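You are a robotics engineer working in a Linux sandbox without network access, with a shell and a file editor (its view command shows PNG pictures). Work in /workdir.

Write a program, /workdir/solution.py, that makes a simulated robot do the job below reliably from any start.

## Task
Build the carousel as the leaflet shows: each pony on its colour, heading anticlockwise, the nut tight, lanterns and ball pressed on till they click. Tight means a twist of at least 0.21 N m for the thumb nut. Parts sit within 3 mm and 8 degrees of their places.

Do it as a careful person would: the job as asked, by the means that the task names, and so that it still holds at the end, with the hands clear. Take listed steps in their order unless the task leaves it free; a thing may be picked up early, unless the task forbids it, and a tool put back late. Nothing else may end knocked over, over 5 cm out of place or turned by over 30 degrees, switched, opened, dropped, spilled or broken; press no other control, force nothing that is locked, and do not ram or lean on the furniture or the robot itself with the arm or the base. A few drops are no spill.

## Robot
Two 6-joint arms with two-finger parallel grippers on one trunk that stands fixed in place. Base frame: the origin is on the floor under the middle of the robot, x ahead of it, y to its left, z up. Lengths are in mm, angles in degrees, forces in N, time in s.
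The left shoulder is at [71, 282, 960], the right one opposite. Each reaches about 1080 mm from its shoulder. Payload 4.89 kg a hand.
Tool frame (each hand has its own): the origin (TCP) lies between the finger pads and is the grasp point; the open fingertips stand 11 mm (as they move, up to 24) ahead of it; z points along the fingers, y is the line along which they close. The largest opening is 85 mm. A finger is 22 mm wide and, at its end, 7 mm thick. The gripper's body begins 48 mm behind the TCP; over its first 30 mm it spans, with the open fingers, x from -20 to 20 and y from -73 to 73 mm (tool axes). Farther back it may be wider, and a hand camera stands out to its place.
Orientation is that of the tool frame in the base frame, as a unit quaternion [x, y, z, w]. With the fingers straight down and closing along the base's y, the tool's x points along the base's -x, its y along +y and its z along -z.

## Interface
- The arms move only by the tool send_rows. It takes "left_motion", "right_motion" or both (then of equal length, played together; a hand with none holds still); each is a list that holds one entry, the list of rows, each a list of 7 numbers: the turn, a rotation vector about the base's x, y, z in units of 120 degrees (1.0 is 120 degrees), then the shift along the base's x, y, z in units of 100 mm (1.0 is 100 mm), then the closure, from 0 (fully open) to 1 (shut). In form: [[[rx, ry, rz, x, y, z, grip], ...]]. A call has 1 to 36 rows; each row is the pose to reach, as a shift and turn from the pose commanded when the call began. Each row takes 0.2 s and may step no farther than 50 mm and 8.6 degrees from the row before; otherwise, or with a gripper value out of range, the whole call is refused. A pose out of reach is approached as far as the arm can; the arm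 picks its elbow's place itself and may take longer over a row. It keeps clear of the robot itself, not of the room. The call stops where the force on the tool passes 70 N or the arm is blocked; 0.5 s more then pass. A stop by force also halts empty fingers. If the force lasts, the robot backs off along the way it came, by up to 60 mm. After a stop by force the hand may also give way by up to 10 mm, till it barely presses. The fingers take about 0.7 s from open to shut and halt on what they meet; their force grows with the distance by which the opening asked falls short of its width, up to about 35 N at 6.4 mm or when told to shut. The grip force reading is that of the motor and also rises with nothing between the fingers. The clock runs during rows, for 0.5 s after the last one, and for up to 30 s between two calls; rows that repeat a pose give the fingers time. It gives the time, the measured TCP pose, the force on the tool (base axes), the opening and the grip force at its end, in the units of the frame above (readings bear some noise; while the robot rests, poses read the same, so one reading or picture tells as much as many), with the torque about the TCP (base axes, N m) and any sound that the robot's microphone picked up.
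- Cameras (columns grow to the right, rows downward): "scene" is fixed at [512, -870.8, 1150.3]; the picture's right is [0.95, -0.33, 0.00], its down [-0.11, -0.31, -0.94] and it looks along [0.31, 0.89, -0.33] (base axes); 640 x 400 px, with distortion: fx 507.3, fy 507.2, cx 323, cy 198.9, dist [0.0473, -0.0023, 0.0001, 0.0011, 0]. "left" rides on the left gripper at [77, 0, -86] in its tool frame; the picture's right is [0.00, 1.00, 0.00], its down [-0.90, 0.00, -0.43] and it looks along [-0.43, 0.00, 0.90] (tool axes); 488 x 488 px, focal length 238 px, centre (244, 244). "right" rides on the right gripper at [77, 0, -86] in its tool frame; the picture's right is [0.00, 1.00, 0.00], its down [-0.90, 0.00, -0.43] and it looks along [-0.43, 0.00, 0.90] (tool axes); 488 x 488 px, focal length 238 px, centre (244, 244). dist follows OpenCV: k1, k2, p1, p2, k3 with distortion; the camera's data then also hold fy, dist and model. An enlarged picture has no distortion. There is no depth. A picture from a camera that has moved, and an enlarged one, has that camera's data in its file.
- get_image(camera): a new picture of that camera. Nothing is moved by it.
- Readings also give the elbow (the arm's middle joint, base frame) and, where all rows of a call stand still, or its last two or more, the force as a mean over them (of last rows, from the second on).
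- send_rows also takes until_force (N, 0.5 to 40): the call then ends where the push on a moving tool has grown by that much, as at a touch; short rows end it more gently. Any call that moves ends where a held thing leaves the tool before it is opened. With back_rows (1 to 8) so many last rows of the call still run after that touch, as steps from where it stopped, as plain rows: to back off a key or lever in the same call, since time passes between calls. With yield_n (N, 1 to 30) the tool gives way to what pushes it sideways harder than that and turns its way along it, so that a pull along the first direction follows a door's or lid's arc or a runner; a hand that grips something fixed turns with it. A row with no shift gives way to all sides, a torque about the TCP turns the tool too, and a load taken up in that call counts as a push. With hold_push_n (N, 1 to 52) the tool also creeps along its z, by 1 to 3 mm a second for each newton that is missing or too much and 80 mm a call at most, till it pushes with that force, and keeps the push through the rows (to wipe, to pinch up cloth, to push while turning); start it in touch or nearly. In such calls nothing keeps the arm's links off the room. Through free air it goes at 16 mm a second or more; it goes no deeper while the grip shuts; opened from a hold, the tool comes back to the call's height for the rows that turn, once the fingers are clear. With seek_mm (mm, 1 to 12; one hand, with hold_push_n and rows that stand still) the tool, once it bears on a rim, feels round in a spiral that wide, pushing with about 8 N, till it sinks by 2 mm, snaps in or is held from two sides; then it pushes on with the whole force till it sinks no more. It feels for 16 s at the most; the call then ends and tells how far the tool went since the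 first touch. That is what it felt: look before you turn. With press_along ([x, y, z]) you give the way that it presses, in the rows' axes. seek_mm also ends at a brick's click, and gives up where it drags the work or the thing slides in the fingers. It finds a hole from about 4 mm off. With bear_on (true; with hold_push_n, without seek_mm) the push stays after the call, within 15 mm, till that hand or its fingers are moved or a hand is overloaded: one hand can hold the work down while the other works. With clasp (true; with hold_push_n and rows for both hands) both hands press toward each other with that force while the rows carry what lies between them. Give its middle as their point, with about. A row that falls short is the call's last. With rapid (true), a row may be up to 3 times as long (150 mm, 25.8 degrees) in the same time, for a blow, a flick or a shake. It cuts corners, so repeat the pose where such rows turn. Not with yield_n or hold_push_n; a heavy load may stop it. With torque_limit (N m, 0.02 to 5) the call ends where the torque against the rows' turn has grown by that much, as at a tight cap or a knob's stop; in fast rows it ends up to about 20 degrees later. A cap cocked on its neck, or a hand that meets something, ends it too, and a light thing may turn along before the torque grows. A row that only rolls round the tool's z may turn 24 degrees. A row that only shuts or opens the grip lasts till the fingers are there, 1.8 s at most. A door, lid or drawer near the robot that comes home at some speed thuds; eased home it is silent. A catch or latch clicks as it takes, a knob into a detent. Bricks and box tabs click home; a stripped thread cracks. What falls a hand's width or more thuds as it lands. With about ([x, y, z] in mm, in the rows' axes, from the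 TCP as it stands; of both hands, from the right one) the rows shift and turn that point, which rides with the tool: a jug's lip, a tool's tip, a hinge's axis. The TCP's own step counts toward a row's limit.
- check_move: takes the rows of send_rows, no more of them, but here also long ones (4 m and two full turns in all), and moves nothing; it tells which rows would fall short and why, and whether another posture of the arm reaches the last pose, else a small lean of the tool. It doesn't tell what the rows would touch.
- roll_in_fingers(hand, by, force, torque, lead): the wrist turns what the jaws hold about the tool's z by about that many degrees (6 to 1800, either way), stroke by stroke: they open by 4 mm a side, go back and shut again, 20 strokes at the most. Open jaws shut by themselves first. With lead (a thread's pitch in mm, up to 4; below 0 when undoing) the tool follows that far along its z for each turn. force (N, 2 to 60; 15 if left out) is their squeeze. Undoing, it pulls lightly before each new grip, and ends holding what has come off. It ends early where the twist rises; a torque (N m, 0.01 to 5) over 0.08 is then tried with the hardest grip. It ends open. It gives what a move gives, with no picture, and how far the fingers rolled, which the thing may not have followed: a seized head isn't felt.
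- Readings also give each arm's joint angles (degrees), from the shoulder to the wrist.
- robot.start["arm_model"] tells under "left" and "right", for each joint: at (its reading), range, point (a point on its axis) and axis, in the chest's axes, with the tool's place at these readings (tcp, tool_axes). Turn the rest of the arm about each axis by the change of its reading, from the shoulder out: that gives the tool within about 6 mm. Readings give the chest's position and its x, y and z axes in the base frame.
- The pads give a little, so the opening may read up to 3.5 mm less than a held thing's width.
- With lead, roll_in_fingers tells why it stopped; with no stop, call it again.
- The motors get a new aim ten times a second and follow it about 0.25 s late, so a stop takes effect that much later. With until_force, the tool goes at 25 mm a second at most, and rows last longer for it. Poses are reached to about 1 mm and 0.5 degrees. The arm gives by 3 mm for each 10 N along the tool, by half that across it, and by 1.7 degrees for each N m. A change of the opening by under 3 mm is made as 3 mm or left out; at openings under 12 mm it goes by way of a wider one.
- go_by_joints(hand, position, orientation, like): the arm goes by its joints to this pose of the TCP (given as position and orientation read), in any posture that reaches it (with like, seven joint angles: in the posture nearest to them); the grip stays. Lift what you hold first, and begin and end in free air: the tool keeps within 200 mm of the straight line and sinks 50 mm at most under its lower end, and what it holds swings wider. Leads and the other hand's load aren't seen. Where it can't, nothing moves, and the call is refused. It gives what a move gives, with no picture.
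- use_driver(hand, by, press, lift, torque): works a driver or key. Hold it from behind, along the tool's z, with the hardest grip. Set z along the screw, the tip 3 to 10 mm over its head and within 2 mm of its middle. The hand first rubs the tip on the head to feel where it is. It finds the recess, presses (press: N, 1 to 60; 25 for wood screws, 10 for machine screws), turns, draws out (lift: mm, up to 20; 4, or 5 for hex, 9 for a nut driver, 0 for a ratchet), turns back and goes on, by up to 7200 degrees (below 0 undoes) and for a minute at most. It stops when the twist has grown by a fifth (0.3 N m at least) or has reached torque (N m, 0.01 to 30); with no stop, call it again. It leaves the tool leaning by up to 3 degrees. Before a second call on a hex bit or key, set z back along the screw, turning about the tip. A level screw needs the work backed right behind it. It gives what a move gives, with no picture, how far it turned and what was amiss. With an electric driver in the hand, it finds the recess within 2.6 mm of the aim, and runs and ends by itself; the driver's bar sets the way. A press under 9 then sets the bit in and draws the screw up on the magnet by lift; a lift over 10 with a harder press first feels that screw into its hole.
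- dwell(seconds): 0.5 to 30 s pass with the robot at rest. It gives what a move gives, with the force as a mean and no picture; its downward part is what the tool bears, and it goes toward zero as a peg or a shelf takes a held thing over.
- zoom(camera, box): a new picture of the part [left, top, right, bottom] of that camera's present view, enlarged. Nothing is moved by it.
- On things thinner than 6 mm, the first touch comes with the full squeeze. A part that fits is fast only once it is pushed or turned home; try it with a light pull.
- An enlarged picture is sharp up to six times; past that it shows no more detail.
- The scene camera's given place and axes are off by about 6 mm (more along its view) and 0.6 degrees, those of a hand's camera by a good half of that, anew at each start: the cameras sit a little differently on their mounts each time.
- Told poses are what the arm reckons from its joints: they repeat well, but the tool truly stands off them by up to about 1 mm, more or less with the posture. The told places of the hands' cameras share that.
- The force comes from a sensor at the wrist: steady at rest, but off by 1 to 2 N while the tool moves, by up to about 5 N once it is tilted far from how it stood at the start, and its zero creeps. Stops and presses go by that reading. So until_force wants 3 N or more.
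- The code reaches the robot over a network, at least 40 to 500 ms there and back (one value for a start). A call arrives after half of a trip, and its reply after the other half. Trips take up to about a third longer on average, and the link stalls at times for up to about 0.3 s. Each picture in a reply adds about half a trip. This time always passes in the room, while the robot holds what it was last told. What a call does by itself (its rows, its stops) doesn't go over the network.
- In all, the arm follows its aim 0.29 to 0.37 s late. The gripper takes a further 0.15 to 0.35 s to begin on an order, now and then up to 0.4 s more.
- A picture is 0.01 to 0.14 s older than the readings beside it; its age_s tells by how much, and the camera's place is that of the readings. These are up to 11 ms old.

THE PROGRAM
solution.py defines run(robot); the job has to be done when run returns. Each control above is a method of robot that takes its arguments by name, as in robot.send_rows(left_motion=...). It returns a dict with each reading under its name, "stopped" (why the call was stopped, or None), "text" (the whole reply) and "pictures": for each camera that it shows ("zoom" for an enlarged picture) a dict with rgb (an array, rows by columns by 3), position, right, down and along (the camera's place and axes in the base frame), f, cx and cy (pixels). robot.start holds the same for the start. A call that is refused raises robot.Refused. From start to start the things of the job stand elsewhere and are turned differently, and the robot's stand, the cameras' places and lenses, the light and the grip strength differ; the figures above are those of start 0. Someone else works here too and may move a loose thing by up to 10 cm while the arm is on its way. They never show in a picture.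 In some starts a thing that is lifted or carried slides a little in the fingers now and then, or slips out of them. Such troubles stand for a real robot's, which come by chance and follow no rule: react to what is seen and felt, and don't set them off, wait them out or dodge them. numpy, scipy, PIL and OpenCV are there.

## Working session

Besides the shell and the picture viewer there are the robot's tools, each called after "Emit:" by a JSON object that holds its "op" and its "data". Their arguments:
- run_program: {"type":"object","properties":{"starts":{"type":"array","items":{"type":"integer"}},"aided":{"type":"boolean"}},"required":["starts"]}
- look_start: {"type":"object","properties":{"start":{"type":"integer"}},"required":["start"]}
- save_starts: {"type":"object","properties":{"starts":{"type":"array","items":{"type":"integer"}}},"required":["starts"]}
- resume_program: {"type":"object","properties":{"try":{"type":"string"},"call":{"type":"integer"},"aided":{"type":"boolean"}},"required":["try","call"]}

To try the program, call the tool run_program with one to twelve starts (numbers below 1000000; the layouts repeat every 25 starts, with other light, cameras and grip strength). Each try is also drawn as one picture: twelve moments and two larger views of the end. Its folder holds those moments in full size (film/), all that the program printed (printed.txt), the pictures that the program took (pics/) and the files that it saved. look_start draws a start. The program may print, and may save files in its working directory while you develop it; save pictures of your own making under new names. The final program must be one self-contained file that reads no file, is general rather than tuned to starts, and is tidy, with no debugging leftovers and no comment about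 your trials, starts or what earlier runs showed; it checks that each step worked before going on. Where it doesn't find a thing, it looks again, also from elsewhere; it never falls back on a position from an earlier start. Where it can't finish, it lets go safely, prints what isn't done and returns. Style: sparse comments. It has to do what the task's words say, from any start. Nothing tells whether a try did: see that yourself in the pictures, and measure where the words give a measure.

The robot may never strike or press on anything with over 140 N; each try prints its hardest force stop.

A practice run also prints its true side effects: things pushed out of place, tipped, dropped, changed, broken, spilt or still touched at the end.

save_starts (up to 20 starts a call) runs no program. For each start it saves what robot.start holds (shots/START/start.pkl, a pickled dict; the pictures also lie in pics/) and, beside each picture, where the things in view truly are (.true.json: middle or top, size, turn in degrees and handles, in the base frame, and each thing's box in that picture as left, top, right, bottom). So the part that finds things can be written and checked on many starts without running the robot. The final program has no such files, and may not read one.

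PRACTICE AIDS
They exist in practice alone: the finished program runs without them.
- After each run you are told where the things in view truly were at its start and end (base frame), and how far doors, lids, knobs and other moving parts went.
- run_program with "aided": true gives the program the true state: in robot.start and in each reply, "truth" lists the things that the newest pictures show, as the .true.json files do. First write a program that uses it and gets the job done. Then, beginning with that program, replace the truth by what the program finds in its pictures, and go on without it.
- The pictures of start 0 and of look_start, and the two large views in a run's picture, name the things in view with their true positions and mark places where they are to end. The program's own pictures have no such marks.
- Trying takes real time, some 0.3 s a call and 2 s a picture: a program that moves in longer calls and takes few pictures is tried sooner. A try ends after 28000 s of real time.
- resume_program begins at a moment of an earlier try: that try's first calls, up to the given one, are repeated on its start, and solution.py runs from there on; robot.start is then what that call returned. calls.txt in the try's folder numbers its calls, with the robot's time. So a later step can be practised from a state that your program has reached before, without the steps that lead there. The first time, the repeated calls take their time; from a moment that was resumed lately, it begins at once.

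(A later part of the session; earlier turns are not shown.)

```bash
cd /workdir && cat src/80_job.py
```

```text
# ---------------------------------------------------------------- building

Step = namedtuple('Step', 'name parts place travel insert fasten', defaults=[None])
PROBES = np.vstack([np.zeros((2, 3)), 2 * heading(np.arange(0, 360, 90.0))])
TWIST = 0.26  # N m; 0.21 is asked for


class Builder(Handler):
    def steps(self):
        """The leaflet's steps. Within a step, the far side of the deck comes first."""
        bench, level = self.bench, 0
        far = bench.deck.pose[0, :3]

        def on_rod(part, level, fasten=None):
            return Step(part.name, [part], pose(p=level * UP), ROD_LENGTH - level, self.lower, fasten)

        for drum in bench.drums:
            yield on_rod(drum, level)
            level += drum.height
        for number, angle in enumerate(sorted(STUDS, key=lambda angle: -far @ heading(angle)), 1):
            place = around(angle, STUD_RING)
            yield Step(f'lantern {number}', bench.lanterns, place, STUD_HEIGHT, self.press_on, self.push_home)
        for part, angle in sorted(zip(bench.ponies, SPOTS.values()), key=lambda pair: -far @ heading(pair[1])):
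            yield Step(part.name, [part], around(angle, SPOT_RING) @ pose(turn(UP, 90.0)), TENON_HEIGHT, self.slot_in)
        for part in bench.canopy, bench.collar:
            yield on_rod(part, level)
            level += part.height
        yield on_rod(bench.nut, level + THREAD, self.tighten)
        yield on_rod(bench.ball, ROD_LENGTH - BALL_SOCKET, self.push_home)

    def over(self, arm, place, height):
        return shifted(self.bench.deck.pose @ place, height * UP) @ inverse(arm.held.local)

    def height(self, arm, place):
        return (arm.held.pose - self.bench.deck.pose @ place)[2, 3]

    def line_up(self, arm, step):
        """Holds the part over its place, by sight. Returns the place, spun as suits the arm, and the opening to use."""
        deck, part, height, place = self.bench.deck, arm.held, step.travel + HOVER, None
        for _ in range(5):
            kept = place is not None and self.planner.placing(arm, deck.pose @ place, step.travel, spin=False)
            placing = kept or self.planner.placing(arm, deck.pose @ step.place, step.travel)
            if not placing:
                break
            place = inverse(deck.pose) @ placing[0]
            if kept and arm.near(self.over(arm, place, height), 4):
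                return place, placing[1]
            self.go(arm, self.over(arm, place, height))
            if not self.look_in_hand(arm) and part.keyed:
                break
            if part is self.bench.canopy:
                self.watch_deck(arm.partner)
            else:
                self.check_deck(arm, place[:3, 3] + step.travel * UP)
        raise Trouble(f'the {part.name} does not line up')

    def lower(self, arm, place):
        """Lowers the held part to its place, feeling for the hole where it catches on the rod's tip or shoulder.

        Below those only the fingers can be what stops it, and it is left to slide the rest of the way.
        """
        for _ in range(12):
            arm.feel(shifted(arm.pose, -(self.height(arm, place) + 3) * UP), 4, 2)
            caught = self.height(arm, place)
            if caught > 2.5:
                arm.press(7)
                arm.ease_off()
            if self.height(arm, place) > max(caught - 2, 2.5):
                if caught < min(20, ROD_SHOULDER - 6 - place[2, 3]):
                    return
                arm.press(8, seek=5)
            if self.height(arm, place) < 2.5:
                return
        raise Trouble(f'the {arm.held.name} does not go down')

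    def slot_in(self, arm, place):
        """A pony would tip if it were dragged, so it is lifted between tries."""
        for aside in PROBES:
            arm.settle(shifted(self.over(arm, place, TENON_HEIGHT + 4), aside))
            arm.feel(shifted(self.over(arm, place, -4), aside), 3, 1.2)
            if self.height(arm, place) < TENON_HEIGHT / 2:
                return
            arm.move(shifted(arm.pose, (TENON_HEIGHT + 6 - self.height(arm, place)) * UP))
            if not self.look_in_hand(arm):
                break
            self.check_deck(arm, place[:3, 3] + TENON_HEIGHT * UP)
        raise Trouble(f'the {arm.held.name} does not go on')

    def press_on(self, arm, place):
        for force in 8, 8, 15:
            if not arm.clicked:
                arm.press(force, seek=5 if self.height(arm, place) > 4 else None)
        if not arm.clicked and self.height(arm, place) > 4:
            raise Trouble(f'the {arm.held.name} does not go on')

    def close_in(self, arm, part, hold, gap):
        """Takes a hand to `gap` mm before a pose that is given from a mounted part's middle, by sight."""
        if not arm.near(shifted(hold, part.middle), 10, 10):
            self.go(arm, backed(shifted(hold, part.middle), 45))
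            self.check_deck(arm, part.local[:3, 3])
        arm.settle(backed(shifted(hold, part.middle), gap))

    def push_home(self, part):
        """Presses on a part's top with the shut fingers till it clicks."""
        arm, hold = self.planner.from_above(part, part.width / 2, part.width / 2 + tip_reach(0), 0)
        self.park(arm.partner)
        arm.grip(0)
        self.close_in(arm, part, hold, 8)
        arm.clicked, top = False, shifted(hold, part.middle)
        arm.feel(shifted(top, -2 * UP), 4, 1)
        while not arm.clicked and arm.force[2] < 50 and (top - arm.pose)[2, 3] < 6:
            arm.play([shifted(arm.pose, -3 * UP)] * 3)
        arm.move(backed(arm.pose, 50))
        if not arm.clicked:
            raise Trouble(f'the {part.name} does not click')

    def thread_left(self, arm, nut):
        """Measures how far the nut is above the collar."""
        bench, place = self.bench, nut.local
        self.check_deck(arm, place[:3, 3])
        seen = nut.copy().put(nut.pose)
        if fit([arm.look(nut.middle, 70)], seen, bench.things(nut), [0.5, 0.5, 2, 0.5, 0.5, 0.5], [3, 1.5, 1]) > SEEN:
            nut.put(shifted(place, (seen.pose - nut.pose)[2, 3] * UP), bench.deck)
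        return (nut.local - bench.collar.local)[2, 3] - bench.collar.height

    def takes_twist(self, arm):
        """Turns the nut on in small steps, bearing down to keep the deck still. Tells whether it took the twist."""
        opening, zero, borne = arm.opening, arm.twist(), 0
        arm.grip(0)
        arm.play([shifted(arm.pose, -1.5 * UP)] * 3)
        for _ in range(20):
            if borne < 6:
                arm.play([arm.pose @ pose(turn(UP, 1.5))] * 3)
                borne += arm.torque[2] - zero > TWIST
        arm.grip(opening)
        return borne == 6

    def tighten(self, nut):
        opening = nut.width + 14
        arm, hold = self.planner.from_above(nut, 5.5, tip_reach(nut.width) - 8, opening)
        arm.grip(opening)
        self.close_in(arm, nut, hold, 0)
        left = self.thread_left(arm, nut)
        for _ in range(8):
            self.close_in(arm, nut, hold, 0)
            stiff, nut.screwed = arm.roll(720, TWIST), True
            nut.put(shifted(nut.local, -np.clip(left, 0, PITCH) * UP), self.bench.deck)
            left = self.thread_left(arm, nut)
            if stiff and left < 2.5:
                self.close_in(arm, nut, hold, 0)
                if self.takes_twist(arm):
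                    return arm.move(backed(arm.pose, 50))
        raise Trouble('the nut does not get tight')

    def mount(self, arm, step):
        part = arm.held
        place, opening = self.line_up(arm, step)
        arm.settle(self.over(arm, place, step.travel + 4))
        arm.clicked = False
        step.insert(arm, place)
        self.release(arm, opening)
        part.put(place, self.bench.deck)
        part.fast = arm.clicked and step.fasten == self.push_home
        if not self.in_place([arm.look(part.middle, 2 * part.radius + 50)], part):
            raise Trouble(f'the {part.name} is not in its place')

    def sight_on_post(self, views, part, place, heights):
        """How well a part is seen over its place at the best of these heights, and its pose there."""
        bench, results = self.bench, []
        spin, reaches = (15, [16, 12, 7, 3, 1.5, 1]) if part is bench.canopy else (3, [3, 1.5, 1])
        for height in heights:
            T = shifted(bench.deck.pose @ place, height * UP)
            showing = [view for view in views if view.holds(view.project(part.put(T).middle))]
            showing.sort(key=lambda view: norm(view.eye - part.middle))
            score = fit(showing[:3], part, bench.things(part), [2, 2, 3, 3, 3, spin], reaches) if showing else 0
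            results.append((score * (norm(part.middle - apply(T, part.centre)) < 5), part.pose))
        return max(results, key=lambda result: result[0])

    def in_place(self, views, part):
        """Whether a mounted part is seen in its place. The canopy may have spun on the rod."""
        bench, place = self.bench, part.local
        score, T = self.sight_on_post(views, part, place, [0])
        if part is bench.canopy and score > SEEN:
            place = pose(turn(UP, azimuth((inverse(bench.deck.pose) @ T)[:3, 0])), place[:3, 3])
        part.put(place, bench.deck)
        return score > SEEN

    def back_off(self, arm):
        arm.ease_off()
        if arm.held and arm.holding:
            self.lift(arm, doubt=45)
        if arm.held and not arm.holding:
            arm.held.put(None)
            arm.held = None
        if not arm.held and arm.opening == 0 and arm.width > 5:
            arm.grip(min(arm.width + 12, OPEN))

    def recover(self, step, unsure):
        """Empties the hands and looks at everything anew. `unsure` are the parts let go at the step's place."""
        bench = self.bench
        for arm in self.arms:
            self.back_off(arm)
        self.find_deck()
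        for arm in self.arms:
            if arm.held:
                self.put_aside(arm)
        views = [view for arm in self.arms for view in self.overview(arm)]
        for part in unsure:
            if not (part.fast or part.screwed or self.in_place(views, part)):
                part.put(None)
        loose = bench.loose()
        for part in [part for part in step.parts if part.local is None][:1]:
            score, T = self.sight_on_post(views, part, step.place, np.linspace(step.travel, 0, 2 + int(step.travel / 6)))
            part.put(T if score > 0.45 else None)
            loose = [other for other in loose if other is not part or part.local is None]
        self.take_stock(views, loose)

    def carry_out(self, step):
        parts = [part for part in step.parts if part.carrier is not self.bench.deck]

        def mounted():
            return [part for part in parts if part.carrier is self.bench.deck]

        for attempt in range(10):
            try:
                if attempt:
                    self.recover(step, mounted())
                if not mounted():
                    self.mount(self.fetch(parts, step.place, step.travel), step)
                for part in mounted():
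                    if step.fasten and not part.fast:
                        step.fasten(part)
                        part.fast = True
                return True
            except (Trouble, self.robot.Refused) as trouble:
                print(f'{step.name}: {trouble}')
        return False

    def let_go(self, arm):
        """Puts down what a hand still holds, and takes the hand away."""
        for action in self.back_off, lambda arm: arm.held and self.put_aside(arm), self.park:
            try:
                action(arm)
            except (Trouble, self.robot.Refused) as trouble:
                print(f'{arm.name} hand: {trouble}')

    def build(self):
        """Returns the names of the steps that are not done."""
        try:
            self.survey()
        except (Trouble, self.robot.Refused) as trouble:
            print(trouble)
            return ['all steps']
        steps = list(self.steps())
        while steps and self.carry_out(steps[0]):
            steps.pop(0)
        return [step.name for step in steps]


def run(robot):
    builder = Builder(robot)
    undone = builder.build()
    for arm in builder.arms:
        builder.let_go(arm)
    print('Not done: ' + ', '.join(undone) if undone else 'The carousel is built.')
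```

```bash
cd /workdir && cat src/70_handling.py src/60_survey.py
```

```text
# ---------------------------------------------------------------- picking up and putting down

def nearest_match(part, T, old):
    """Of the poses in which a part looks the same as at T, the one nearest to an old pose."""
    if part.keyed:
        return T
    if part.reversible and T[:3, 2] @ old[:3, 2] < 0:
        T = T @ part.flip
    return pose(swing(old[:3, 2], T[:3, 2]) @ old[:3, :3], T[:3, 3])


class Handler(Lookout):
    def __init__(self, robot):
        super().__init__(robot)
        self.planner = Planner(self.bench, self.arms)

    def look_again(self, arm, part):
        """Measures a loose part anew from where the arm stands. Only so close can the nut's two sides be told apart."""
        bench, before = self.bench, part.pose
        view, level = arm.look(part.middle, 2 * part.radius + 50), apply(before, part.points)[:, 2].min()
        score, T = bench.sighting([view], part, part.middle, 18)
        results = [(0.9 * score, T)]
        for guess in [before, before @ part.flip] if part is bench.nut else [before]:
            score = fit([view], part.put(guess), bench.things(part), [4, 4, 4, 4, 4, 8], [4, 2.5, 1.5, 1],
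                        floor=lambda points: points[:, 2] - level, least=0.5)
            results.append((score, part.pose))
        score, T = max(results, key=lambda result: result[0])
        if score < 0.9 * SEEN:
            part.put(before)
            raise Trouble(f'the {part.name} is not where it was')
        part.put(T if part is bench.canopy else nearest_match(part, T, before))

    def look_in_hand(self, arm):
        """Measures how the held part sits in the fingers. Tells whether it could be made out."""
        part = arm.held
        if not arm.holding:
            raise Trouble(f'the {part.name} is not in the fingers')
        view, held, others = arm.look(part.middle, 2 * part.radius + 25), part.pose, self.bench.things(part)
        axes, pivot = arm.pose[:3, :3], apply(arm.pose, [0, 0, 15])
        best = fit([view], part, others, [0.8, 1, 0.8, 1, 2.5, 1], [3, 1.5, 1, 0.7], axes), part.pose
        twists, spread = sorted(range(-part.sway, part.sway + 1, 15), key=abs), [4, 1.5, 4, 2, 8 if part.sway else 2.5, 2]
        for twist, slide in itertools.product(twists, [0, 4, 8.5, -4]):
            if best[0] < 0.45:
                part.put(shifted(turned(held, turn(axes[:, 1], twist), pivot), axes @ [slide, 0, slide]))
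                score = fit([view], part, others, spread, [4, 2.5, 1.5, 1, 0.7], axes)
                best = max(best, (score - 0.12, part.pose), key=lambda result: result[0])
        part.put(inverse(arm.pose) @ (best[1] if best[0] > SEEN else held), arm)
        return best[0] > SEEN

    def pick(self, plan):
        """Returns False, with the part left alone, if a close look shows that the plan does not suit."""
        arm, part, target, (_, _, width, opening) = plan.arm, plan.part, plan.pick, plan.holds
        arm.grip(opening)
        for _ in range(3):
            self.go(arm, backed(target, STAND_OFF))
            before = part.pose
            self.look_again(arm, part)
            target = nearest_match(part, part.pose, before) @ inverse(before) @ target
            others = self.bench.things(part)
            if np.isinf(ease(arm, shifted(target, UP)[None], others, width, opening, part.rise)):
                return False
            if norm(backed(target, STAND_OFF)[:3, 3] - arm.pose[:3, 3]) < 15:
                break
        arm.move(backed(target, 50), 16)
        arm.settle(backed(target, 24))
        if arm.feel(target, 5):
            if norm(arm.pose[:3, 3] - target[:3, 3]) > 4:
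                arm.move(backed(arm.pose, STAND_OFF))
                raise Trouble(f'something is in the way of the {part.name}')
            arm.move(shifted(arm.pose, 1.2 * UP))
        arm.grip(0)
        centred = arm.pose @ pose(p=apply(inverse(arm.pose), target[:3, 3])[1] * Y)
        arm.held, arm.span = part.put(inverse(centred) @ part.pose, arm), width
        self.lift(arm)
        self.look_in_hand(arm)
        return True

    def roll_out(self, plan):
        """Rolls a lying part under the shut fingertips, which go twice as far as it does."""
        arm, part, before = plan.arm, plan.part, plan.part.middle
        shift = apply(plan.rest, part.centre) - before
        arm.grip(0)
        self.go(arm, backed(plan.pick, STAND_OFF))
        self.look_again(arm, part)
        if norm(part.middle - before) < 5:
            arm.settle(shifted(plan.pick, part.middle - before + 8 * UP))
            if arm.feel(shifted(arm.pose, -12 * UP), 3, 1):
                arm.press(5)
                arm.press(5, along=straight(arm.pose, shifted(arm.pose, 2 * shift), 1.5))
                part.put(shifted(part.pose, shift))
            arm.move(shifted(arm.pose, 10 * UP), 3)
            arm.move(backed(arm.pose, STAND_OFF - 10))

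    def lift(self, arm, doubt=12):
        """Raises the held part till it is clear of what it may stand on; the rod may be `doubt` mm from its place."""
        x, y, z = apply(inverse(self.bench.deck.pose), arm.held.middle)
        threaded = np.hypot(x, y) < doubt
        arm.move(shifted(arm.pose, (arm.held.rise + threaded * max(ROD_LENGTH + arm.held.height / 2 - z, 0)) * UP), 7)

    def release(self, arm, opening):
        arm.ease_off()
        part, arm.held = arm.held, None
        part.put(part.pose)
        arm.grip(opening)
        arm.move(backed(arm.pose, STAND_OFF), 14)

    def set_down(self, arm, rest):
        part, placing = arm.held, self.planner.placing(arm, rest)
        if not placing:
            return self.put_aside(arm)
        rest, opening = placing
        self.go(arm, shifted(rest, HOVER * UP) @ inverse(part.local))
        self.look_in_hand(arm)
        arm.move(shifted(rest, 5 * UP) @ inverse(part.local))
        arm.feel(shifted(arm.pose, -12 * UP), 3, 1)
        self.release(arm, opening)
        part.put(rest)

    def put_aside(self, arm):
        part = arm.held
        spots = self.bench.free_spots(part)
        as_held = [resting(part, part.pose[:3, :3], spot + above * UP) for above in (0, 12, 25) for spot in spots]
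        for rest in *self.planner.rest_poses(part), *as_held:
            if self.planner.placing(arm, rest):
                return self.set_down(arm, rest)
        raise Trouble(f'there is no place for the {part.name}')

    def fetch(self, parts, place, travel):
        """Gets one of these like parts into a grip that suits its place on the deck. Returns the arm."""
        for _ in range(10):
            goal = self.bench.deck.pose @ place
            for arm in self.arms:
                if arm.held in parts and self.planner.placing(arm, goal, travel):
                    return arm
                if arm.held:
                    self.put_aside(arm)
            plan = self.planner.next_move([part for part in parts if part.carrier is None], goal, travel)
            if not plan.holds:
                self.roll_out(plan)
            elif self.pick(plan) and plan.rest is not None:
                self.set_down(plan.arm, plan.rest)
        raise Trouble('no grip was found')
# ---------------------------------------------------------------- looking about

class Lookout:
    """Moves the arms about, and keeps what is known of the bench up to date."""

    # camera places over the board, for the left hand; the right one takes their mirror images
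    EYES = [(-150, 130), (-170, 420), (-20, 330), (-20, 150), (-120, 520), (-260, 0)]

    def __init__(self, robot):
        self.robot, self.bench, self.arms = robot, Bench(), [Arm(robot, 'left', 1), Arm(robot, 'right', -1)]
        self.arms[1].partner, self.arms[0].partner = self.arms
        self.random = np.random.default_rng(0)

    def obstacles(self, arm):
        return self.bench.things(arm.held) if self.bench.board.local is not None else []

    def go(self, arm, target):
        if not arm.near(target, 3):
            self.park(arm.partner)
            arm.follow(route(arm, target, self.obstacles(arm)))

    def park(self, arm):
        """Takes an arm out of the other's way; with a part in its fingers it stays over the board."""
        target = home(arm.side)
        if arm.held:
            spots = apply(self.bench.board.pose, grid([-90, -130], arm.side * np.array([340, 280]), [190, 240]))
            spins = turn(UP, np.arange(0, 360, 30.0)) @ arm.pose[:3, :3]
            poses = np.array([pose(R, spot - R @ apply(arm.held.local, arm.held.centre)) for spot in spots for R in spins])
            target = poses[np.argmax(solve_arm(poses, arm.side)[0].clip(max=20) + 0.01 * poses[:, 1, 2] * -arm.side)]
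        if not arm.near(target, 10, 10):
            arm.follow(route(arm, target, self.obstacles(arm)))

    def aim(self, arm, point, distance, yaw, tilt=0, toward=None):
        """Takes a camera to `distance` from a point, with the hand leaning as reach demands. Tells whether it could."""
        toward = azimuth(point - arm_base(arm.side)) if toward is None else toward
        R = turn(heading(toward - 90), np.arange(tilt, 50, 4.0)) @ turn(UP, yaw) @ DOWN
        poses = pose(R, point - R @ (CAMERA[:3, 3] + distance * unit([-0.35, 0, 0.94])))
        room = sphere_gaps(poses, padded_hand(OPEN), [*self.obstacles(arm), self.bench.deck], 30, arm.side)
        fine = poses[(solve_arm(poses, arm.side)[0] > 4) & (room > 25)]
        if len(fine):
            self.go(arm, fine[0])
            arm.grip(OPEN)
        return len(fine) > 0

    def fit_deck(self, views, spread, reaches, point=np.zeros(3)):
        """Fits the carousel to views; if it agrees, sets the deck upright so that this point of it keeps its place."""
        bench, carousel = self.bench, self.bench.carousel()
        score = fit(views, carousel, bench.scenery(), spread, reaches)
        if score > SEEN:
            R = turn(UP, azimuth(carousel.pose[:3, 0]))
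            x, y, _ = apply(carousel.pose, point) - R @ point
            bench.deck.put(pose(R, [x, y, bench.deck.pose[2, 3]]))
        return score

    def find_deck(self):
        """Finds the deck wherever it stands."""
        for x, y, arm in itertools.product([560, 480], [200, 330, 60], [arm for arm in self.arms if not arm.held]):
            self.go(arm, pose(turn(Y, -20) @ DOWN, [x, arm.side * y, 1090]))
            view = arm.look_around()
            if spot_deck(view, self.bench.deck) > 0.2 if self.bench.board.local is None else self.follow_deck(view):
                return
        raise Trouble('the deck was not found')

    def follow_deck(self, view):
        """Looks for the deck, with all that is on it, round the place where it stood."""
        bench, known, carousel = self.bench, self.bench.deck.pose, self.bench.carousel()
        middle, places = carousel.middle, [known]
        yaws = turn(UP, np.arange(-180, 180, 10.0)) @ known[:3, :3]
        for T in guesses(view, carousel, [bench.leaflet], middle, 150, yaws, 3):
            ray = apply(T, carousel.centre) - view.eye
            places.append(shifted(T, ray * (known - T)[2, 3] / ray[2]))
        results = []
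        for T in places:
            bench.deck.put(T)
            results.append((self.fit_deck([view], [12, 12, 1, 0.3, 0.3, 6], [12, 8, 4, 2.5, 1.5]), bench.deck.pose))
        score, T = max(results, key=lambda result: result[0])
        bench.deck.put(T if score > SEEN else known)
        return score > SEEN

    def deck_views(self, arm):
        """Views of the bare deck from several sides, and where each has its spots."""
        bench, views, marks = self.bench, [], []
        toward = azimuth(bench.deck.pose[:3, 3] - arm_base(arm.side))
        for tilt, swerve, twist in (15, 0, 0), (22, 0, 75), (22, 0, -75), (35, -35 * arm.side, 0):
            if self.aim(arm, bench.deck.pose[:3, 3], 390, toward + swerve + twist, tilt, toward + swerve):
                view, seen = arm.look(bench.deck.pose[:3, 3], 240), deck()
                if spot_deck(view, seen) > 0.15:
                    balance_colours([view], seen) if not views else None
                    if fit([view], seen, [], [5, 5, 10, 0.5, 0.5, 3], [4, 2, 1]) > SEEN:
                        views.append(view)
                        marks.append(view.local(apply(seen.pose, SPOT_RING * heading(np.array([*SPOTS.values()], float)))))
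                        bench.deck.put(pose(turn(UP, azimuth(seen.pose[:3, 0])), seen.pose[:3, 3]))
        return views, marks

    def calibrate(self, arm):
        """Returns what the camera's place was found from: its views, their marks and the deck."""
        for _ in range(4):
            views, marks = self.deck_views(arm)
            if len(views) >= 3:
                balance_colours(views, self.bench.deck)
                T, miss = calibrate(views, self.bench.deck, marks)
                if miss < 1.5:
                    self.bench.deck.put(T)
                    return views, deck().put(T), marks
            arm.lens.offset = np.eye(4)
            self.find_deck()
        raise Trouble('the deck could not be measured')

    def touch_board(self, arm):
        """The height of the deck's top, from where this arm's fingertips meet the board; None if that fails."""
        bench = self.bench
        poses = pose(DOWN, np.array(bench.free_spots(bench.nut)) + (tip_reach(0) + 5) * UP)
        merit = ease(arm, poses, bench.things(), 0, 0, 30)
        if np.isinf(merit.max()):
            return None
        arm.grip(0)
        self.go(arm, shifted(poses[merit.argmax()], 20 * UP))
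        arm.feel(poses[merit.argmax()])
        touched = arm.feel(shifted(arm.pose, -11 * UP), step=1)
        level = arm.pose[2, 3] - tip_reach(0) + DECK_HEIGHT
        arm.move(shifted(arm.pose, 20 * UP))
        return level if touched and abs(level - bench.deck.pose[2, 3]) < 4 else None

    def check_deck(self, arm, point=np.zeros(3)):
        view = arm.look(apply(self.bench.deck.pose, point / 2), 280)
        if self.fit_deck([view], [3, 3, 1, 0.3, 0.3, 2], [5, 2.5, 1.2, 0.8], point) < SEEN:
            raise Trouble('the deck is not where it was')

    def watch_deck(self, arm):
        """Checks the deck from afar, which is less exact than what is known if it has not moved."""
        known, stand = self.bench.deck.pose, home(arm.side)[:3, 3]
        facing = pose(turn(UP, azimuth(known[:3, 3] - stand)) @ turn(Y, -45) @ DOWN, stand)
        arm.follow(route(arm, facing, self.obstacles(arm)))
        self.check_deck(arm)
        if norm(self.bench.deck.pose[:3, 3] - known[:3, 3]) < 5:
            self.bench.deck.put(known)

    def look_over(self, arm, eye):
        board, (x, y) = self.bench.board.pose, eye + self.random.uniform(-20, 20, 2)
        return [arm.look_around()] if self.aim(arm, apply(board, [x, y * arm.side, 346]), 0, azimuth(board[:3, 0])) else []

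    def overview(self, arm):
        return [view for eye in self.EYES[:3] for view in self.look_over(arm, eye)]

    def survey(self):
        bench, sights, views = self.bench, [], []
        self.find_deck()
        bench.lay_out()
        for arm in self.arms:
            sights.append(self.calibrate(arm))
            views += self.overview(arm)
        bench.set_level(bench.deck.pose[2, 3])
        bench.fit_fixtures(views)
        self.take_stock(views, bench.parts)
        levels = []
        for arm, sight in zip(self.arms[::-1], sights[::-1]):
            levels.append(calibrate(*sight, self.touch_board(arm))[0][2, 3])
        bench.set_level(np.mean(levels))

    def take_stock(self, views, parts):
        """Finds these parts in the views; for any that are missing, looks from other places too."""
        self.bench.scan(views, parts)
        for arm, eye in itertools.product(self.arms, self.EYES[3:]):
            missing = [part for part in parts if part.local is None]
            if missing:
                self.bench.scan(self.look_over(arm, eye), missing)
```

```bash
cd /workdir && cat src/50_arm.py src/55_planner.py
```

```text
# ---------------------------------------------------------------- an arm

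class Trouble(Exception):
    """A step did not work out."""


def straight(start, end, step):
    """Poses on the straight way to `end`, at most `step` mm apart."""
    shift, spin = end[:3, 3] - start[:3, 3], rotvec(end[:3, :3] @ start[:3, :3].T)
    count = int(max(norm(shift) / step, norm(spin) / 6)) + 1
    t = np.arange(1, count + 1)[:, None] / count
    return pose(rotation(t * spin) @ start[:3, :3], start[:3, 3] + t * shift)


class Arm:
    def __init__(self, robot, name, side):
        self.robot, self.name, self.side = robot, name, side
        self.lens, self.partner, self.parked = Lens(), None, arm_body(home(side), side)
        self.opening, self.held, self.span, self.clicked, self.missed = OPEN, None, 0, False, []
        self.read(robot.start)

    def read(self, reply):
        R = Rotation.from_quat(reply[self.name + '_orientation']).as_matrix()
        self.pose, self.width = pose(R, reply[self.name + '_position']), reply[self.name + '_width']
        self.force = np.array(reply[self.name + '_contact_force'])
        self.torque = np.array(reply[self.name + '_wrist_torque'])
        self.clicked |= any(sound in reply.get('text', '').partition('heard')[2] for sound in ('snap', 'click'))

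    @property
    def holding(self):
        return abs(self.width - self.span) < 4

    @property
    def body(self):
        return arm_body(self.pose, self.side)

    def play(self, poses, **options):
        """Goes through tool poses, one to a row. Returns why it was stopped, if it was."""
        base = self.pose
        for first in range(0, len(poses), 20):
            batch = np.array(poses[first:first + 20])
            rows = np.column_stack([rotvec(batch[:, :3, :3] @ base[:3, :3].T) / 120, (batch[:, :3, 3] - base[:3, 3]) / 100,
                                    np.full(len(batch), 1 - self.opening / OPEN)])
            reply = self.robot.send_rows(**{self.name + '_motion': [rows.tolist()]}, **options)
            self.read(reply)
            base = batch[-1]
            if reply['stopped']:
                return reply['stopped']
            if not options and norm(self.pose[:3, 3] - base[:3, 3]) > 15 + 0.5 * norm(self.force):
                self.missed.append(poses[-1])
                return f'the {self.name} arm fell short'
        return None

    def follow(self, poses):
        stopped = self.play([*poses, poses[-1], poses[-1]])
        if stopped:
            self.play([self.pose] * 2)
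            raise Trouble(stopped)

    def move(self, target, step=12):
        self.follow(straight(self.pose, target, step))

    def near(self, target, distance, angle=2.5):
        return norm((self.pose - target)[:3, 3]) < distance and norm(rotvec(self.pose[:3, :3] @ target[:3, :3].T)) < angle

    def settle(self, target):
        self.move(target)
        if not self.near(target, 1.2):
            self.move(target)
        if not self.near(target, 3):
            self.missed.append(target)
            raise Trouble(f'the {self.name} arm fell short')

    def feel(self, target, force=4, step=5):
        """Goes toward a pose till the tool meets something. Tells whether it did."""
        return bool(self.play([*straight(self.pose, target, step), target], until_force=force))

    def press(self, force, seek=None, along=None):
        """Pushes straight down with a force, on the spot or `along` poses; with `seek`, feels that far round for a hole."""
        self.play([self.pose] * 2 if along is None else along, hold_push_n=force, press_along=[0, 0, -1],
                  **({'seek_mm': seek} if seek else {}))

    def ease_off(self):
        for _ in range(4):
            if self.force[2] > 3:
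                self.play([shifted(self.pose, 0.4 * self.force[2] * UP)] * 3)

    def grip(self, opening):
        if opening != self.opening:
            self.opening = opening
            self.play([self.pose] * 4)

    def roll(self, angle, torque):
        """Screws down what is between the open fingers. Tells whether that ended early, at this twist."""
        reply = self.robot.roll_in_fingers(hand=self.name, by=angle, force=20, torque=torque, lead=PITCH)
        self.read(reply)
        return bool(reply['stopped'])

    def twist(self):
        """The torque against a clockwise turn, as a mean of readings at rest."""
        return np.mean([self.robot.dwell(seconds=0.5)[self.name + '_wrist_torque'][2] for _ in range(3)])

    def view(self, picture):
        held = [self.partner.held.copy().put(self.partner.held.pose)] if self.partner.held else []
        return View(picture, self.lens, self.width, self.partner.body, *held)

    def zoom(self, left, top, size):
        box = [int(left), int(top), int(left + size), int(top + size)]
        return self.robot.zoom(camera=self.name, box=box)['pictures']['zoom']

    def look(self, point, field):
        """An enlarged view, `field` mm wide, around a point."""
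        p = apply(inverse(self.pose @ CAMERA @ self.lens.offset), point)
        scale = FOCAL / max(p[2], 30)
        size = int(np.clip(field * scale, PIXELS / 6 + 1, PIXELS))
        return self.view(self.zoom(*np.clip(PIXELS / 2 + scale * p[:2] - size / 2, 0, PIXELS - size), size))

    def look_around(self):
        """The camera's whole view at twice its resolution."""
        half = PIXELS // 2
        tiles = [[self.zoom(left, top, half) for left in (0, half)] for top in (0, half)]
        rgb = np.vstack([np.hstack([tile['rgb'] for tile in row]) for row in tiles])
        return self.view({**tiles[0][0], 'rgb': rgb})
# ---------------------------------------------------------------- planning grips and ways

STAND_OFF, HOVER, MARGIN, ROLL = 80.0, 16.0, 16.0, 14.0
RETREAT = np.array([0, 10, 22, 36, 55, STAND_OFF])[:, None]
Holds = namedtuple('Holds', 'poses quality width opening')
Plan = namedtuple('Plan', 'merit arm part holds pick rest')


def side_grips(part, leans):
    tip, (low, high) = tip_reach(part.width), part.band
    band = np.linspace(low, high, 15)[:, None] * UP
    poses, quality = [], []
    for lean, level, depth in grid(leans, [-12, -8, -4, 0, 2.5, 5, 9], [3.5, 5.5, 8, 11, 16]):
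        R = turn(Y, lean) @ DOWN
        x, _, z = R @ [[-11, 11], [0, 0], [tip, tip]]
        poses.append(pose(R, [depth - x.max() if lean < 0 else -depth - x.min(), 0,
                              low + level - z.min() if abs(lean) <= 90 else high - level - z.max()]))
        x, _, z = apply(inverse(poses[-1]), band).T
        covered = ramp(np.minimum.reduce([11 - abs(x), tip - z, z + 8]), -0.5, 5).mean() * (high - low)
        quality.append(min(covered / min(high - low, 18), 1))
    return np.array(poses), np.array(quality)


def end_grips(part):
    roll, shift, depth = grid([90, -90], [-4, 0, 4], [3.5, 5.5, 8, 11]).T
    R = turn(Y, 90.0) @ turn(UP, roll)
    poses = backed(pose(R, part.height / 2 * UP + shift[:, None] * Y), tip_reach(part.height) - depth[:, None])
    return poses, 0.9 * ramp(depth, -0.5, 5) - 0.02 * abs(shift)


def knob_grips(part, leans, depths):
    yaw, lean, depth = grid(range(0, 360, 15), leans, depths).T
    R = turn(UP, yaw) @ turn(Y, lean) @ DOWN
    quality = 0.55 + 0.3 * ramp(abs(heading(yaw)[:, 1]), 0.1, 0.6) + 0.01 * depth - 0.003 * abs(lean)
    return backed(pose(R, np.mean(part.band) * UP), tip_reach(part.width) - depth[:, None]), quality


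def grips(part, slack, anyhow=False, endwise=False):
    """Tool poses in a part's frame, and how surely each holds it; unless `anyhow`, those fit for mounting it."""
    if endwise:
        poses, quality = end_grips(part)
    elif part.keyed:
        poses, quality = knob_grips(part, *(range(-105, 106, 15), (4.5, 9, 15)) if anyhow else (range(-49, 50, 7), (9, 15)))
    else:
        poses, quality = side_grips(part, range(-168, 180, 12) if anyhow else range(-70, 85, 7))
    width = part.height if endwise else part.width
    keep = (quality > 0.25) & (sphere_gaps(poses, hand_spheres(width + 8), [part.copy().put(np.eye(4))], 2) > 1.5)
    return Holds(poses[keep], quality[keep] + slack / 30, width, width + slack)


def equivalents(part, T, flips=False):
    """Poses in which a part looks the same as at T: spun all round if it stands, in finer steps if it lies."""
    angles = np.arange(0, 360, 360.0 if part.keyed else 15.0)
    if abs(T[2, 2]) < 0.6 and not part.keyed:
        angles = azimuth(T[2]) + grid([0, 180], [0, -4, 4, -8, 8, -14, 14, -22, 22, -32, 32, -45, 45]).sum(1)
    spins = T @ pose(turn(UP, angles))
    return np.vstack([spins, spins @ part.flip]) if flips and part.reversible else spins


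def sphere_gaps(poses, spheres, things, beyond, side=None):
    """For each pose, the least gap between the things and spheres that ride on it; with a side, that arm's too."""
    radii = np.r_[spheres[:, 3], [LINK_RADIUS] * 8 if side else []]
    flat, least = poses.reshape(-1, 4, 4), []
    for batch in np.array_split(flat, 1 + len(flat) * len(radii) // 40000):
        centres = spheres[:, :3] @ batch[:, :3, :3].transpose(0, 2, 1) + batch[:, None, :3, 3]
        if side:
            centres = np.hstack([centres, solve_arm(batch, side)[2]])
        gaps = [thing.gaps(centres.reshape(-1, 3), np.tile(radii, len(batch)), beyond) for thing in things]
        least.append(np.min(gaps, 0).reshape(len(batch), len(radii)).min(1))
    return np.concatenate(least).reshape(poses.shape[:-2])


def padded_hand(width, rough=False):
    """The hand's spheres, enlarged behind the fingers; or, roughly, the few that touch things first."""
    spheres = hand_spheres(width)
    spheres[:, 3] += 3 * (spheres[:, 2] < -15)
    return spheres[np.unique(np.argmax(spheres[:, :3] @ directions(40).T + spheres[:, 3:], 0))] if rough else spheres


def ease(arm, poses, things, width, opening, lift, rough=False):
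    """How easily an arm gets its open hand to these poses and lifts a part from them; -inf if not at all."""
    things, rises = [*things, arm.partner.parked], np.linspace(0, lift, 2 + int(lift / 20))[:, None] * UP
    ways = [(opening, backed(poses[:, None], RETREAT[:1] if rough else RETREAT)),
            (width, shifted(poses[:, None], rises[-1:] if rough else rises))]
    spare, roll, _ = solve_arm(np.hstack([way for _, way in ways]), arm.side)
    room = np.where(spare.min(1) > 2, 8.0, 0)
    for gap, way in ways:
        some = room > 1
        if some.any():
            room[some] = np.minimum(room[some], sphere_gaps(way[some], padded_hand(gap, rough), things, 8, arm.side).min(1))
    merit = 0.6 * np.sqrt(ramp(room, 1, 8)) + 0.4 * np.sqrt(ramp(spare.min(1), 2, 30)) - 0.0004 * abs(roll[:, 0])
    for T in arm.missed:
        merit -= 0.5 * (norm(poses[:, :3, 3] - T[:3, 3], axis=1) < STAND_OFF + 30) * (poses[:, :3, 2] @ T[:3, 2] > 0.95)
    return np.where(room > 1, merit, -np.inf)


class Options:
    """Tool poses, by grip and by the part's turn about its axis, at which a part may be taken or left.

    Their merits start as quick upper bounds and are made exact when they matter.
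    """

    def __init__(self, arms, places, holds, things, lift):
        self.arms, self.holds, self.poses = arms, holds, places[None] @ holds.poses[:, None]
        self.terms = things, holds.width, holds.opening, lift
        rough = [ease(arm, self.poses.reshape(-1, 4, 4), *self.terms, rough=True) for arm in arms]
        self.merit = np.reshape(rough, (len(arms), *self.poses.shape[:2]))
        self.exact = np.isinf(self.merit)

    def refine(self, k, grip):
        merit, exact = self.merit[k, grip], self.exact[k, grip]
        if exact[merit.argmax()]:
            return False
        rows = np.argsort(np.where(exact, np.inf, -merit))[:min(4, np.sum(~exact))]
        merit[rows], exact[rows] = ease(self.arms[k], self.poses[grip, rows], *self.terms), True
        return True


def choose(*options, least=-1.0):
    """The merit and the arm of the best grip that suits all the options, and the tool's pose at the first."""
    first = options[0]
    total = first.holds.quality + sum(each.merit.max(2) for each in options)
    while total.max() > least:
        k, grip = np.unravel_index(total.argmax(), total.shape)
        if not any(each.refine(k, grip) for each in options):
            return total.max(), first.arms[k], first.poses[grip, first.merit[k, grip].argmax()]
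        total[k, grip] = first.holds.quality[grip] + sum(each.merit[k, grip].max() for each in options)
    return None


def paced(poses, room):
    """Picks rows from a finely drawn way; the last is repeated, so that the corner is not cut."""
    shifts = norm(np.diff(poses[:, :3, 3], axis=0), axis=1)
    turns = norm(rotvec(poses[1:, :3, :3] @ poses[:-1, :3, :3].transpose(0, 2, 1)), axis=1)
    step = np.clip(room[:len(shifts)], 9, 40)
    clock = np.cumsum(np.maximum(shifts / step, turns / np.minimum(6, 2 + step / 4)))
    return poses[[*np.searchsorted(clock, np.arange(1, clock[-1])) + 1, -1, -1]]


def route(arm, target, things):
    """Rows that take an arm and what it holds to a pose, clear of the things; slow where it is tight."""
    things, spheres = [*things, arm.partner.body], padded_hand(max(arm.width, arm.opening))
    if arm.held:
        points = apply(arm.held.local, arm.held.points[::1 + len(arm.held.points) // 250])
        spheres = np.vstack([spheres, np.column_stack([points, np.zeros(len(points))])])
    ends = np.array([arm.pose, target])
    tight = sphere_gaps(ends, spheres, things, MARGIN, arm.side) - 1
    reach = min(0, solve_arm(arm.pose, arm.side)[0] - 1)
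    nearby = [shifted(backed(ends, back), rise * UP) for back, rise in grid([0, 50, 110], [0, 35, 75, 120])]
    nodes = configuration(np.vstack(nearby), arm.side)
    random = np.random.default_rng(int(norm(ends) * 1000))
    noise = random.normal([-30, 0, 70, 0, 0, 0], [70, 70, 60, 18, 18, 40], (120, 6)) * np.linspace(0.3, 1.4, 120)[:, None]
    nodes = np.vstack([nodes, nodes[0] + random.uniform(-0.3, 1.3, (120, 1)).clip(0, 1) * (nodes[1] - nodes[0]) + noise])

    def span(a, b):
        return norm((b - a) * [1, 1, 1, 3, 3, 1.7], axis=-1)

    def free(way):
        poses = tool_pose(way, arm.side)
        wanted = np.minimum(MARGIN, (tight + 0.1 * np.maximum(span(way[:, None], nodes[:2]) - 40, 0)).min(1))
        return ((solve_arm(poses, arm.side)[0] >= reach) & (abs(way[:, 5]) < 175)
                & (sphere_gaps(poses, spheres, things, MARGIN, arm.side) >= wanted))

    def passable(a, b):
        way = np.linspace(a, b, 2 + int(span(a, b) / 10))
        return free(way[::5]).all() and free(way).all()

    queue, left = [(0, 0, [0])], {0, 1, *np.flatnonzero(free(nodes))}
    while queue:
        _, length, path = heapq.heappop(queue)
        if path[-1] not in left or len(path) > 1 and not passable(*nodes[path[-2:]]):
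            continue
        if path[-1] == 1:
            legs = [tool_pose(np.linspace(a, b, 3 + int(span(a, b) / 4)), arm.side) for a, b in zip(nodes[path], nodes[path[1:]])]
            return np.vstack([paced(leg, sphere_gaps(leg[::3], spheres, things, 45, arm.side).repeat(3)) for leg in legs])
        left.remove(path[-1])
        for k in left:
            so_far = length + span(nodes[path[-1]], nodes[k]) + 40
            heapq.heappush(queue, (so_far + 1.5 * span(nodes[k], nodes[1]), so_far, path + [k]))
    raise Trouble('no free way was found')


def resting(part, R, spot):
    return pose(R, spot - R @ part.centre * [1, 1, 0] - (part.points @ R[2]).min() * UP)


def better(*plans):
    return max(filter(None, plans), key=lambda plan: plan.merit, default=None)


class Planner:
    SLACKS, GOOD = (14, 8), 1.9

    def __init__(self, bench, arms):
        self.bench, self.arms = bench, arms

    def taking(self, part, holds, without=()):
        places = equivalents(part, part.pose, flips=True)
        return Options(self.arms, places, holds, self.bench.things(part, *without), part.rise)

    def leaving(self, part, holds, goal, travel=0):
        return Options(self.arms, equivalents(part, goal), holds, self.bench.things(part), travel + HOVER)

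    def placing(self, arm, goal, travel=0, spin=True):
        """The goal, spun about its axis as suits the arm and the part that it holds; and the opening to use."""
        part = arm.held
        places = equivalents(part, goal, flips=True) if spin else goal[None]
        for short, slack in itertools.product([0, 3], [*self.SLACKS, 5]):
            holds = Holds(inverse(part.local)[None], np.zeros(1), arm.span, arm.span + slack)
            found = choose(Options([arm], shifted(places, short * UP), holds, self.bench.things(part), travel + HOVER - short))
            if found:
                return shifted(found[2] @ part.local, -short * UP), holds.opening
        return None

    def from_above(self, part, depth, back, opening):
        """An arm, and its most upright pose from a mounted part's middle, `back` mm before a point `depth` mm in its top."""
        point = apply(part.pose, (part.height - depth) * UP)
        arms = sorted(self.arms, key=lambda arm: norm(point - arm_base(arm.side)))
        swerve, twist = grid([0, -40, 40], [0, -90, 90]).T
        for lean, arm in itertools.product(np.arange(0, 60, 3.0), arms):
            toward = azimuth(point - arm_base(arm.side))
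            poses = backed(pose(turn(heading(toward + swerve - 90), lean) @ turn(UP, toward + twist) @ DOWN, point), back)
            merit = ease(arm, poses, self.bench.things(part), opening, opening, 0)
            if np.isfinite(merit.max()):
                return arm, shifted(poses[merit.argmax()], -part.middle)
        raise Trouble(f'the top of the {part.name} cannot be reached')

    def direct(self, parts, arrivals):
        """The best way to take one of these like parts and leave it at the goal in one grip."""
        best = None
        for leaving in arrivals:
            for part in parts:
                found = choose(self.taking(part, leaving.holds), leaving, least=best.merit if best else -1)
                if found:
                    best = Plan(*found[:2], part, leaving.holds, found[2], None)
            if best:
                break
        return best

    def rest_poses(self, part):
        """Poses in which a part may be set down for a while."""
        upright = turn(UP, np.arange(0, 360, 45.0 if part.keyed else 360))
        lying = turn(UP, np.array([180.0, 135, 225, 90, 270])) @ turn(Y, part.lies) if part.lies else []
        return [resting(part, R, spot) for spot in self.bench.free_spots(part) for R in (*upright, *lying)]

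    def any_holds(self, part, slacks):
        kinds = (False, True) if part.lying else (False,)
        return [grips(part, slack, anyhow=True, endwise=endwise) for slack in slacks for endwise in kinds]

    def regrip(self, part, arrivals=None, slacks=SLACKS):
        """A way to set a part down out of the way, or so that it can be carried to the goal from there."""
        before, best = part.pose, None
        for holds in self.any_holds(part, slacks):
            taking = self.taking(part, holds)
            for rest in self.rest_poses(part) if choose(taking) else []:
                found = choose(taking, self.leaving(part, holds, rest), least=best.merit if best else -1)
                onward = found and arrivals and self.direct([part.put(rest)], arrivals)
                part.put(before)
                if found and (onward or not arrivals):
                    merit = min(found[0], onward.merit if onward else np.inf)
                    best = better(best, Plan(merit, found[1], part, holds, found[2], rest))
                    if merit > self.GOOD + 0.35:
                        return best
            if best:
                break
        return best

    def blockers(self, part, slacks):
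        """Loose parts that have to be moved before this one can be gripped."""
        near = [other for other in self.bench.loose() if other.local is not None and other is not part]
        near = sorted(near, key=lambda other: norm(other.middle - part.middle))[:5]
        for holds in self.any_holds(part, slacks):
            free = choose(self.taking(part, holds, near))
            if free:
                for other in near[::-1]:
                    fewer = [each for each in near if each is not other]
                    near = fewer if choose(self.taking(part, holds, fewer), least=free[0] - 0.25) else near
                return near
        return []

    def gains_room(self, part, way):
        """Whether a part can roll this way on level ground, to where nothing fixed keeps the fingers off it."""
        bench, before = self.bench, part.pose
        points = apply(before, part.points) + ROLL * way
        gap = min(thing.gaps(points, np.zeros(len(points)), 5).min() for thing in bench.things(part, bench.ground))
        if gap < 1 or abs(bench.level_seen(part.middle + 40 * way, -UP) - points[:, 2].min()) > 4:
            return False
        part.put(shifted(before, ROLL * way))
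        found = any(choose(self.taking(part, holds, bench.loose())) for holds in self.any_holds(part, self.SLACKS))
        part.put(before)
        return found

    def rolling(self, part):
        """A way to roll a lying part into the open under the shut fingertips. Such a plan has no holds."""
        points, things, best = apply(part.pose, part.points), self.bench.things(part), None
        top = points[points[:, 2] > points[:, 2].max() - 0.5].mean(0)
        lean, yaw = grid(range(-45, 46, 5), [0, 180]).T
        for way in unit(np.cross(part.pose[:3, 2], [UP, -UP])):
            R = turn(way, lean) @ turn(UP, azimuth(way) + yaw) @ DOWN
            edge = tip_reach(0) * R[:, :, 2] - 7 * R[:, :, 1] * np.sign(R[:, 2:, 1].round(3))
            poses = pose(R, top - ROLL / 2 * way - edge)
            for arm in self.arms if self.gains_room(part, way) else []:
                merit = sum(ease(arm, shifted(poses, k * ROLL * way), things, 0, 0, 10) for k in (0, 2)) - 0.002 * abs(lean)
                if np.isfinite(merit.max()):
                    rest = shifted(part.pose, ROLL * way)
                    best = better(best, Plan(merit.max(), arm, part, None, poses[merit.argmax()], rest))
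        return best

    def next_move(self, parts, goal, travel):
        """What to pick up next so that one of these like parts gets to the goal."""
        name, parts = parts[0].name, [part for part in parts if part.local is not None]
        if not parts:
            raise Trouble(f'the {name} was not found')
        arrivals = [self.leaving(parts[0], grips(parts[0], slack), goal, travel) for slack in self.SLACKS]
        best = self.direct(parts, arrivals)
        for slacks in self.SLACKS, (5,):
            for part in parts:
                if not best or best.merit < self.GOOD:
                    best = better(best, self.regrip(part, arrivals, slacks))
            for part in parts:
                for other in self.blockers(part, slacks) if not best else []:
                    best = best or self.regrip(other)
            if best:
                return best
        best = better(*(self.rolling(part) for part in parts if part.lying))
        if not best:
            raise Trouble(f'the {name} cannot be reached')
        return best
```

```bash
cd /workdir && cat dev/log.py dev/e3.py; ls runs | tail -30
```

```text
# dev only: logging, state saving
import pickle as _pk, time as _tm, base64 as _b64, sys as _sys
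np.set_printoptions(precision=1,suppress=True,linewidth=200)
class Counter:
    def __init__(s,r,n0=0): s._r=r; s.n=n0; s.t=r.start['t']; s.start=r.start; s.Refused=r.Refused
    def __getattr__(s,k):
        f=getattr(s._r,k)
        def g(**kw):
            s.n+=1; r=f(**kw); s.t=r.get('t',s.t)
            ex=[l for l in r['text'].split('\n') if l.strip() and not l.startswith(('stopped','t:','left_','right_','chest','left joints','right joints','pictures','hardest','stops so far'))]
            if ex and k not in('zoom','get_image'): LOG('   !!',' / '.join(ex)[:300])
            return r
        return g
_C=[None]; _F=open('log.txt','w')
def LOG(*a,show=False):
    print(f'[{_C[0].n} {_C[0].t:.0f}]',*a,file=_F,flush=True)
    if show: print(f'[{_C[0].n} {_C[0].t:.0f}]',*a,flush=True)
def state(job):
    b=job.bench; f=lambda t:(t.local, None if t.carrier is None else 'deck' if t.carrier is b.deck else t.carrier.name)
    return {'board':b.board.local,'leaflet':b.leaflet.local,'deck':b.deck.local,'parts':[f(p) for p in b.parts],'lens':[(a.lens.offset,a.lens.balance,a.opening) for a in job.arms],'n':_C[0].n,'fast':[p.fast for p in b.parts]}
def save(job,tag=''):
    _pk.dump(state(job),open(f'state{_C[0].n}.pkl','wb')); LOG('STATE',tag)
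def restore(job,S):
    b=job.bench; b.board.put(S['board']); b.leaflet.put(S['leaflet']); b.deck.put(S['deck'])
    C={None:None,'deck':b.deck,'left':job.arms[0],'right':job.arms[1]}
    for p,(T,c) in zip(b.parts,S['parts']):
        p.put(T,C[c])
        if c in('left','right'): C[c].held=p; C[c].span=round(C[c].width+0.4)
    for p,f in zip(b.parts,S.get('fast',[p.name=='lantern' and p.carrier is b.deck for p in b.parts])): p.fast=f
    for a,(o,bal,op) in zip(job.arms,S['lens']): a.lens.offset,a.lens.balance,a.opening=o,bal,op
def _wrap(cls,name,after):
    f=getattr(cls,name)
    def g(s,*a,**k):
        pre=after(s,a,k,None,None) if after.__code__.co_argcount==5 else None
        t=_tm.process_time()
        r=f(s,*a,**k)
        (after(s,a,k,r,pre if pre is not None else 0) if after.__code__.co_argcount==5 else after(s,a,k,r)); return r
    setattr(cls,name,g)
def _d(A,B): return f'{(A[:3,3]-B[:3,3])} {rotvec(A[:3,:3]@B[:3,:3].T)}'
def _play(s,a,k,r): LOG(f'  {s.name[0]} play {len(a[0])} {k or ""} at {s.pose[:3,3]} err {s.pose[:3,3]-a[0][-1][:3,3]} f {s.force} w {s.width}',(r or '')[:90])
_wrap(Arm,'play',_play)
_fit0=fit
def fit(views,thing,others,spread,reaches,*a,**k):
    T=thing.pose; r=_fit0(views,thing,others,spread,reaches,*a,**k)
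    if _sys._getframe(1).f_code.co_name!='sighting':
        LOG(f' fit {_sys._getframe(1).f_code.co_name} {thing.name} {r:.2f} {_d(thing.pose,T)}')
        if KEEP: _pk.dump(([(v.told,(v.rgb*255).astype(np.uint8),v.focal,v.middle,v.lens.offset,v.lens.balance,[h.pose for h in v.hands],v.width) for v in views],thing.name,T,thing.pose,state(_J[0])),open(f'fit{_C[0].n}.pkl','wb')) if len(views)==1 else None
    return r
KEEP=True; _J=[None]
_v0=View.__init__
def _vi(s,picture,lens,width,*b): _v0(s,picture,lens,width,*b); s.width=width
View.__init__=_vi
def _sight(s,a,k,r):
    if _sys._getframe(2).f_code.co_name!='scan': LOG(f' sighting {a[1].name} {r[0]:.2f}', r[1] is not None and (apply(r[1],a[1].centre),r[1][:3,2]))
_wrap(Bench,'sighting',_sight)
def _plan(s,a,k,r):
    p=a[0]; G=inverse(p.part.pose)@p.pick if not r else inverse(p.part.local)
    LOG(f'PICK {p.part.name} {p.arm.name} merit {p.merit:.2f} open {p.holds.opening:.0f}/{p.holds.width:.0f} {'STAGE' if p.rest is not None else ''} ok {r} lean {angle_between(G[:3,2],-UP)*np.sign(G[2,0]+1e-9):.0f} tcp {G[:3,3]}')
_wrap(Handler,'pick',_plan)
_wrap(Arm,'twist',lambda s,a,k,r: LOG(f' twist {r:.3f}'))
_wrap(Arm,'roll',lambda s,a,k,r: LOG(f' roll {a} f {s.force}'))
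_wrap(Builder,'thread_left',lambda s,a,k,r: LOG(f' thread_left {r:.2f} deck {s.bench.deck.pose[:2,3]} {azimuth(s.bench.deck.pose[:3,0]):.1f}'))
_wrap(Builder,'release',lambda s,a,k,r: LOG(f' released'))
def _ins(s,a,k,r): LOG(f' INSERT {a[0].held.name} h {s.height(a[0],a[1]):.1f} click {a[0].clicked}')
for _n in ('lower','slot_in','press_on'): _wrap(Builder,_n,_ins)
def begin(robot,S=None):
    _C[0]=robot=Counter(robot,S['n'] if S else 0); job=_J[0]=Builder(robot)
    if S: restore(job,S)
    return robot,job
def run(robot):
    robot,job=begin(robot,globals().get('STATE')); b=job.bench
    if b.deck.local is None:
        job.survey(); save(job,'survey'); LOG([p.name for p in b.parts if p.local is None],b.deck.pose[:3,3],show=True)
    for k,step in enumerate(job.steps()):
        if any(p.carrier is b.deck and norm(apply(p.local,p.centre)-apply(step.place,p.centre))<10 for p in step.parts): continue
        if not job.carry_out(step):
            LOG('GIVE UP',step.name,show=True)
            if not globals().get('GO_ON'): break
        save(job,step.name)
    for arm in job.arms: job.let_go(arm)
    LOG('end',sum(p.fast for p in b.parts),show=True)
021_start110
022_start110
023_start110
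024_start110
025_start111
025_start112
025_start114
025_start115
025_start117
025_start118
025_start120
025_start121
025_start123
025_start125
025_start129
025_start144
026_start123
027_start123
028_start126
028_start127
028_start128
028_start130
028_start131
028_start132
028_start133
028_start134
028_start135
028_start138
028_start141
028_start147
```

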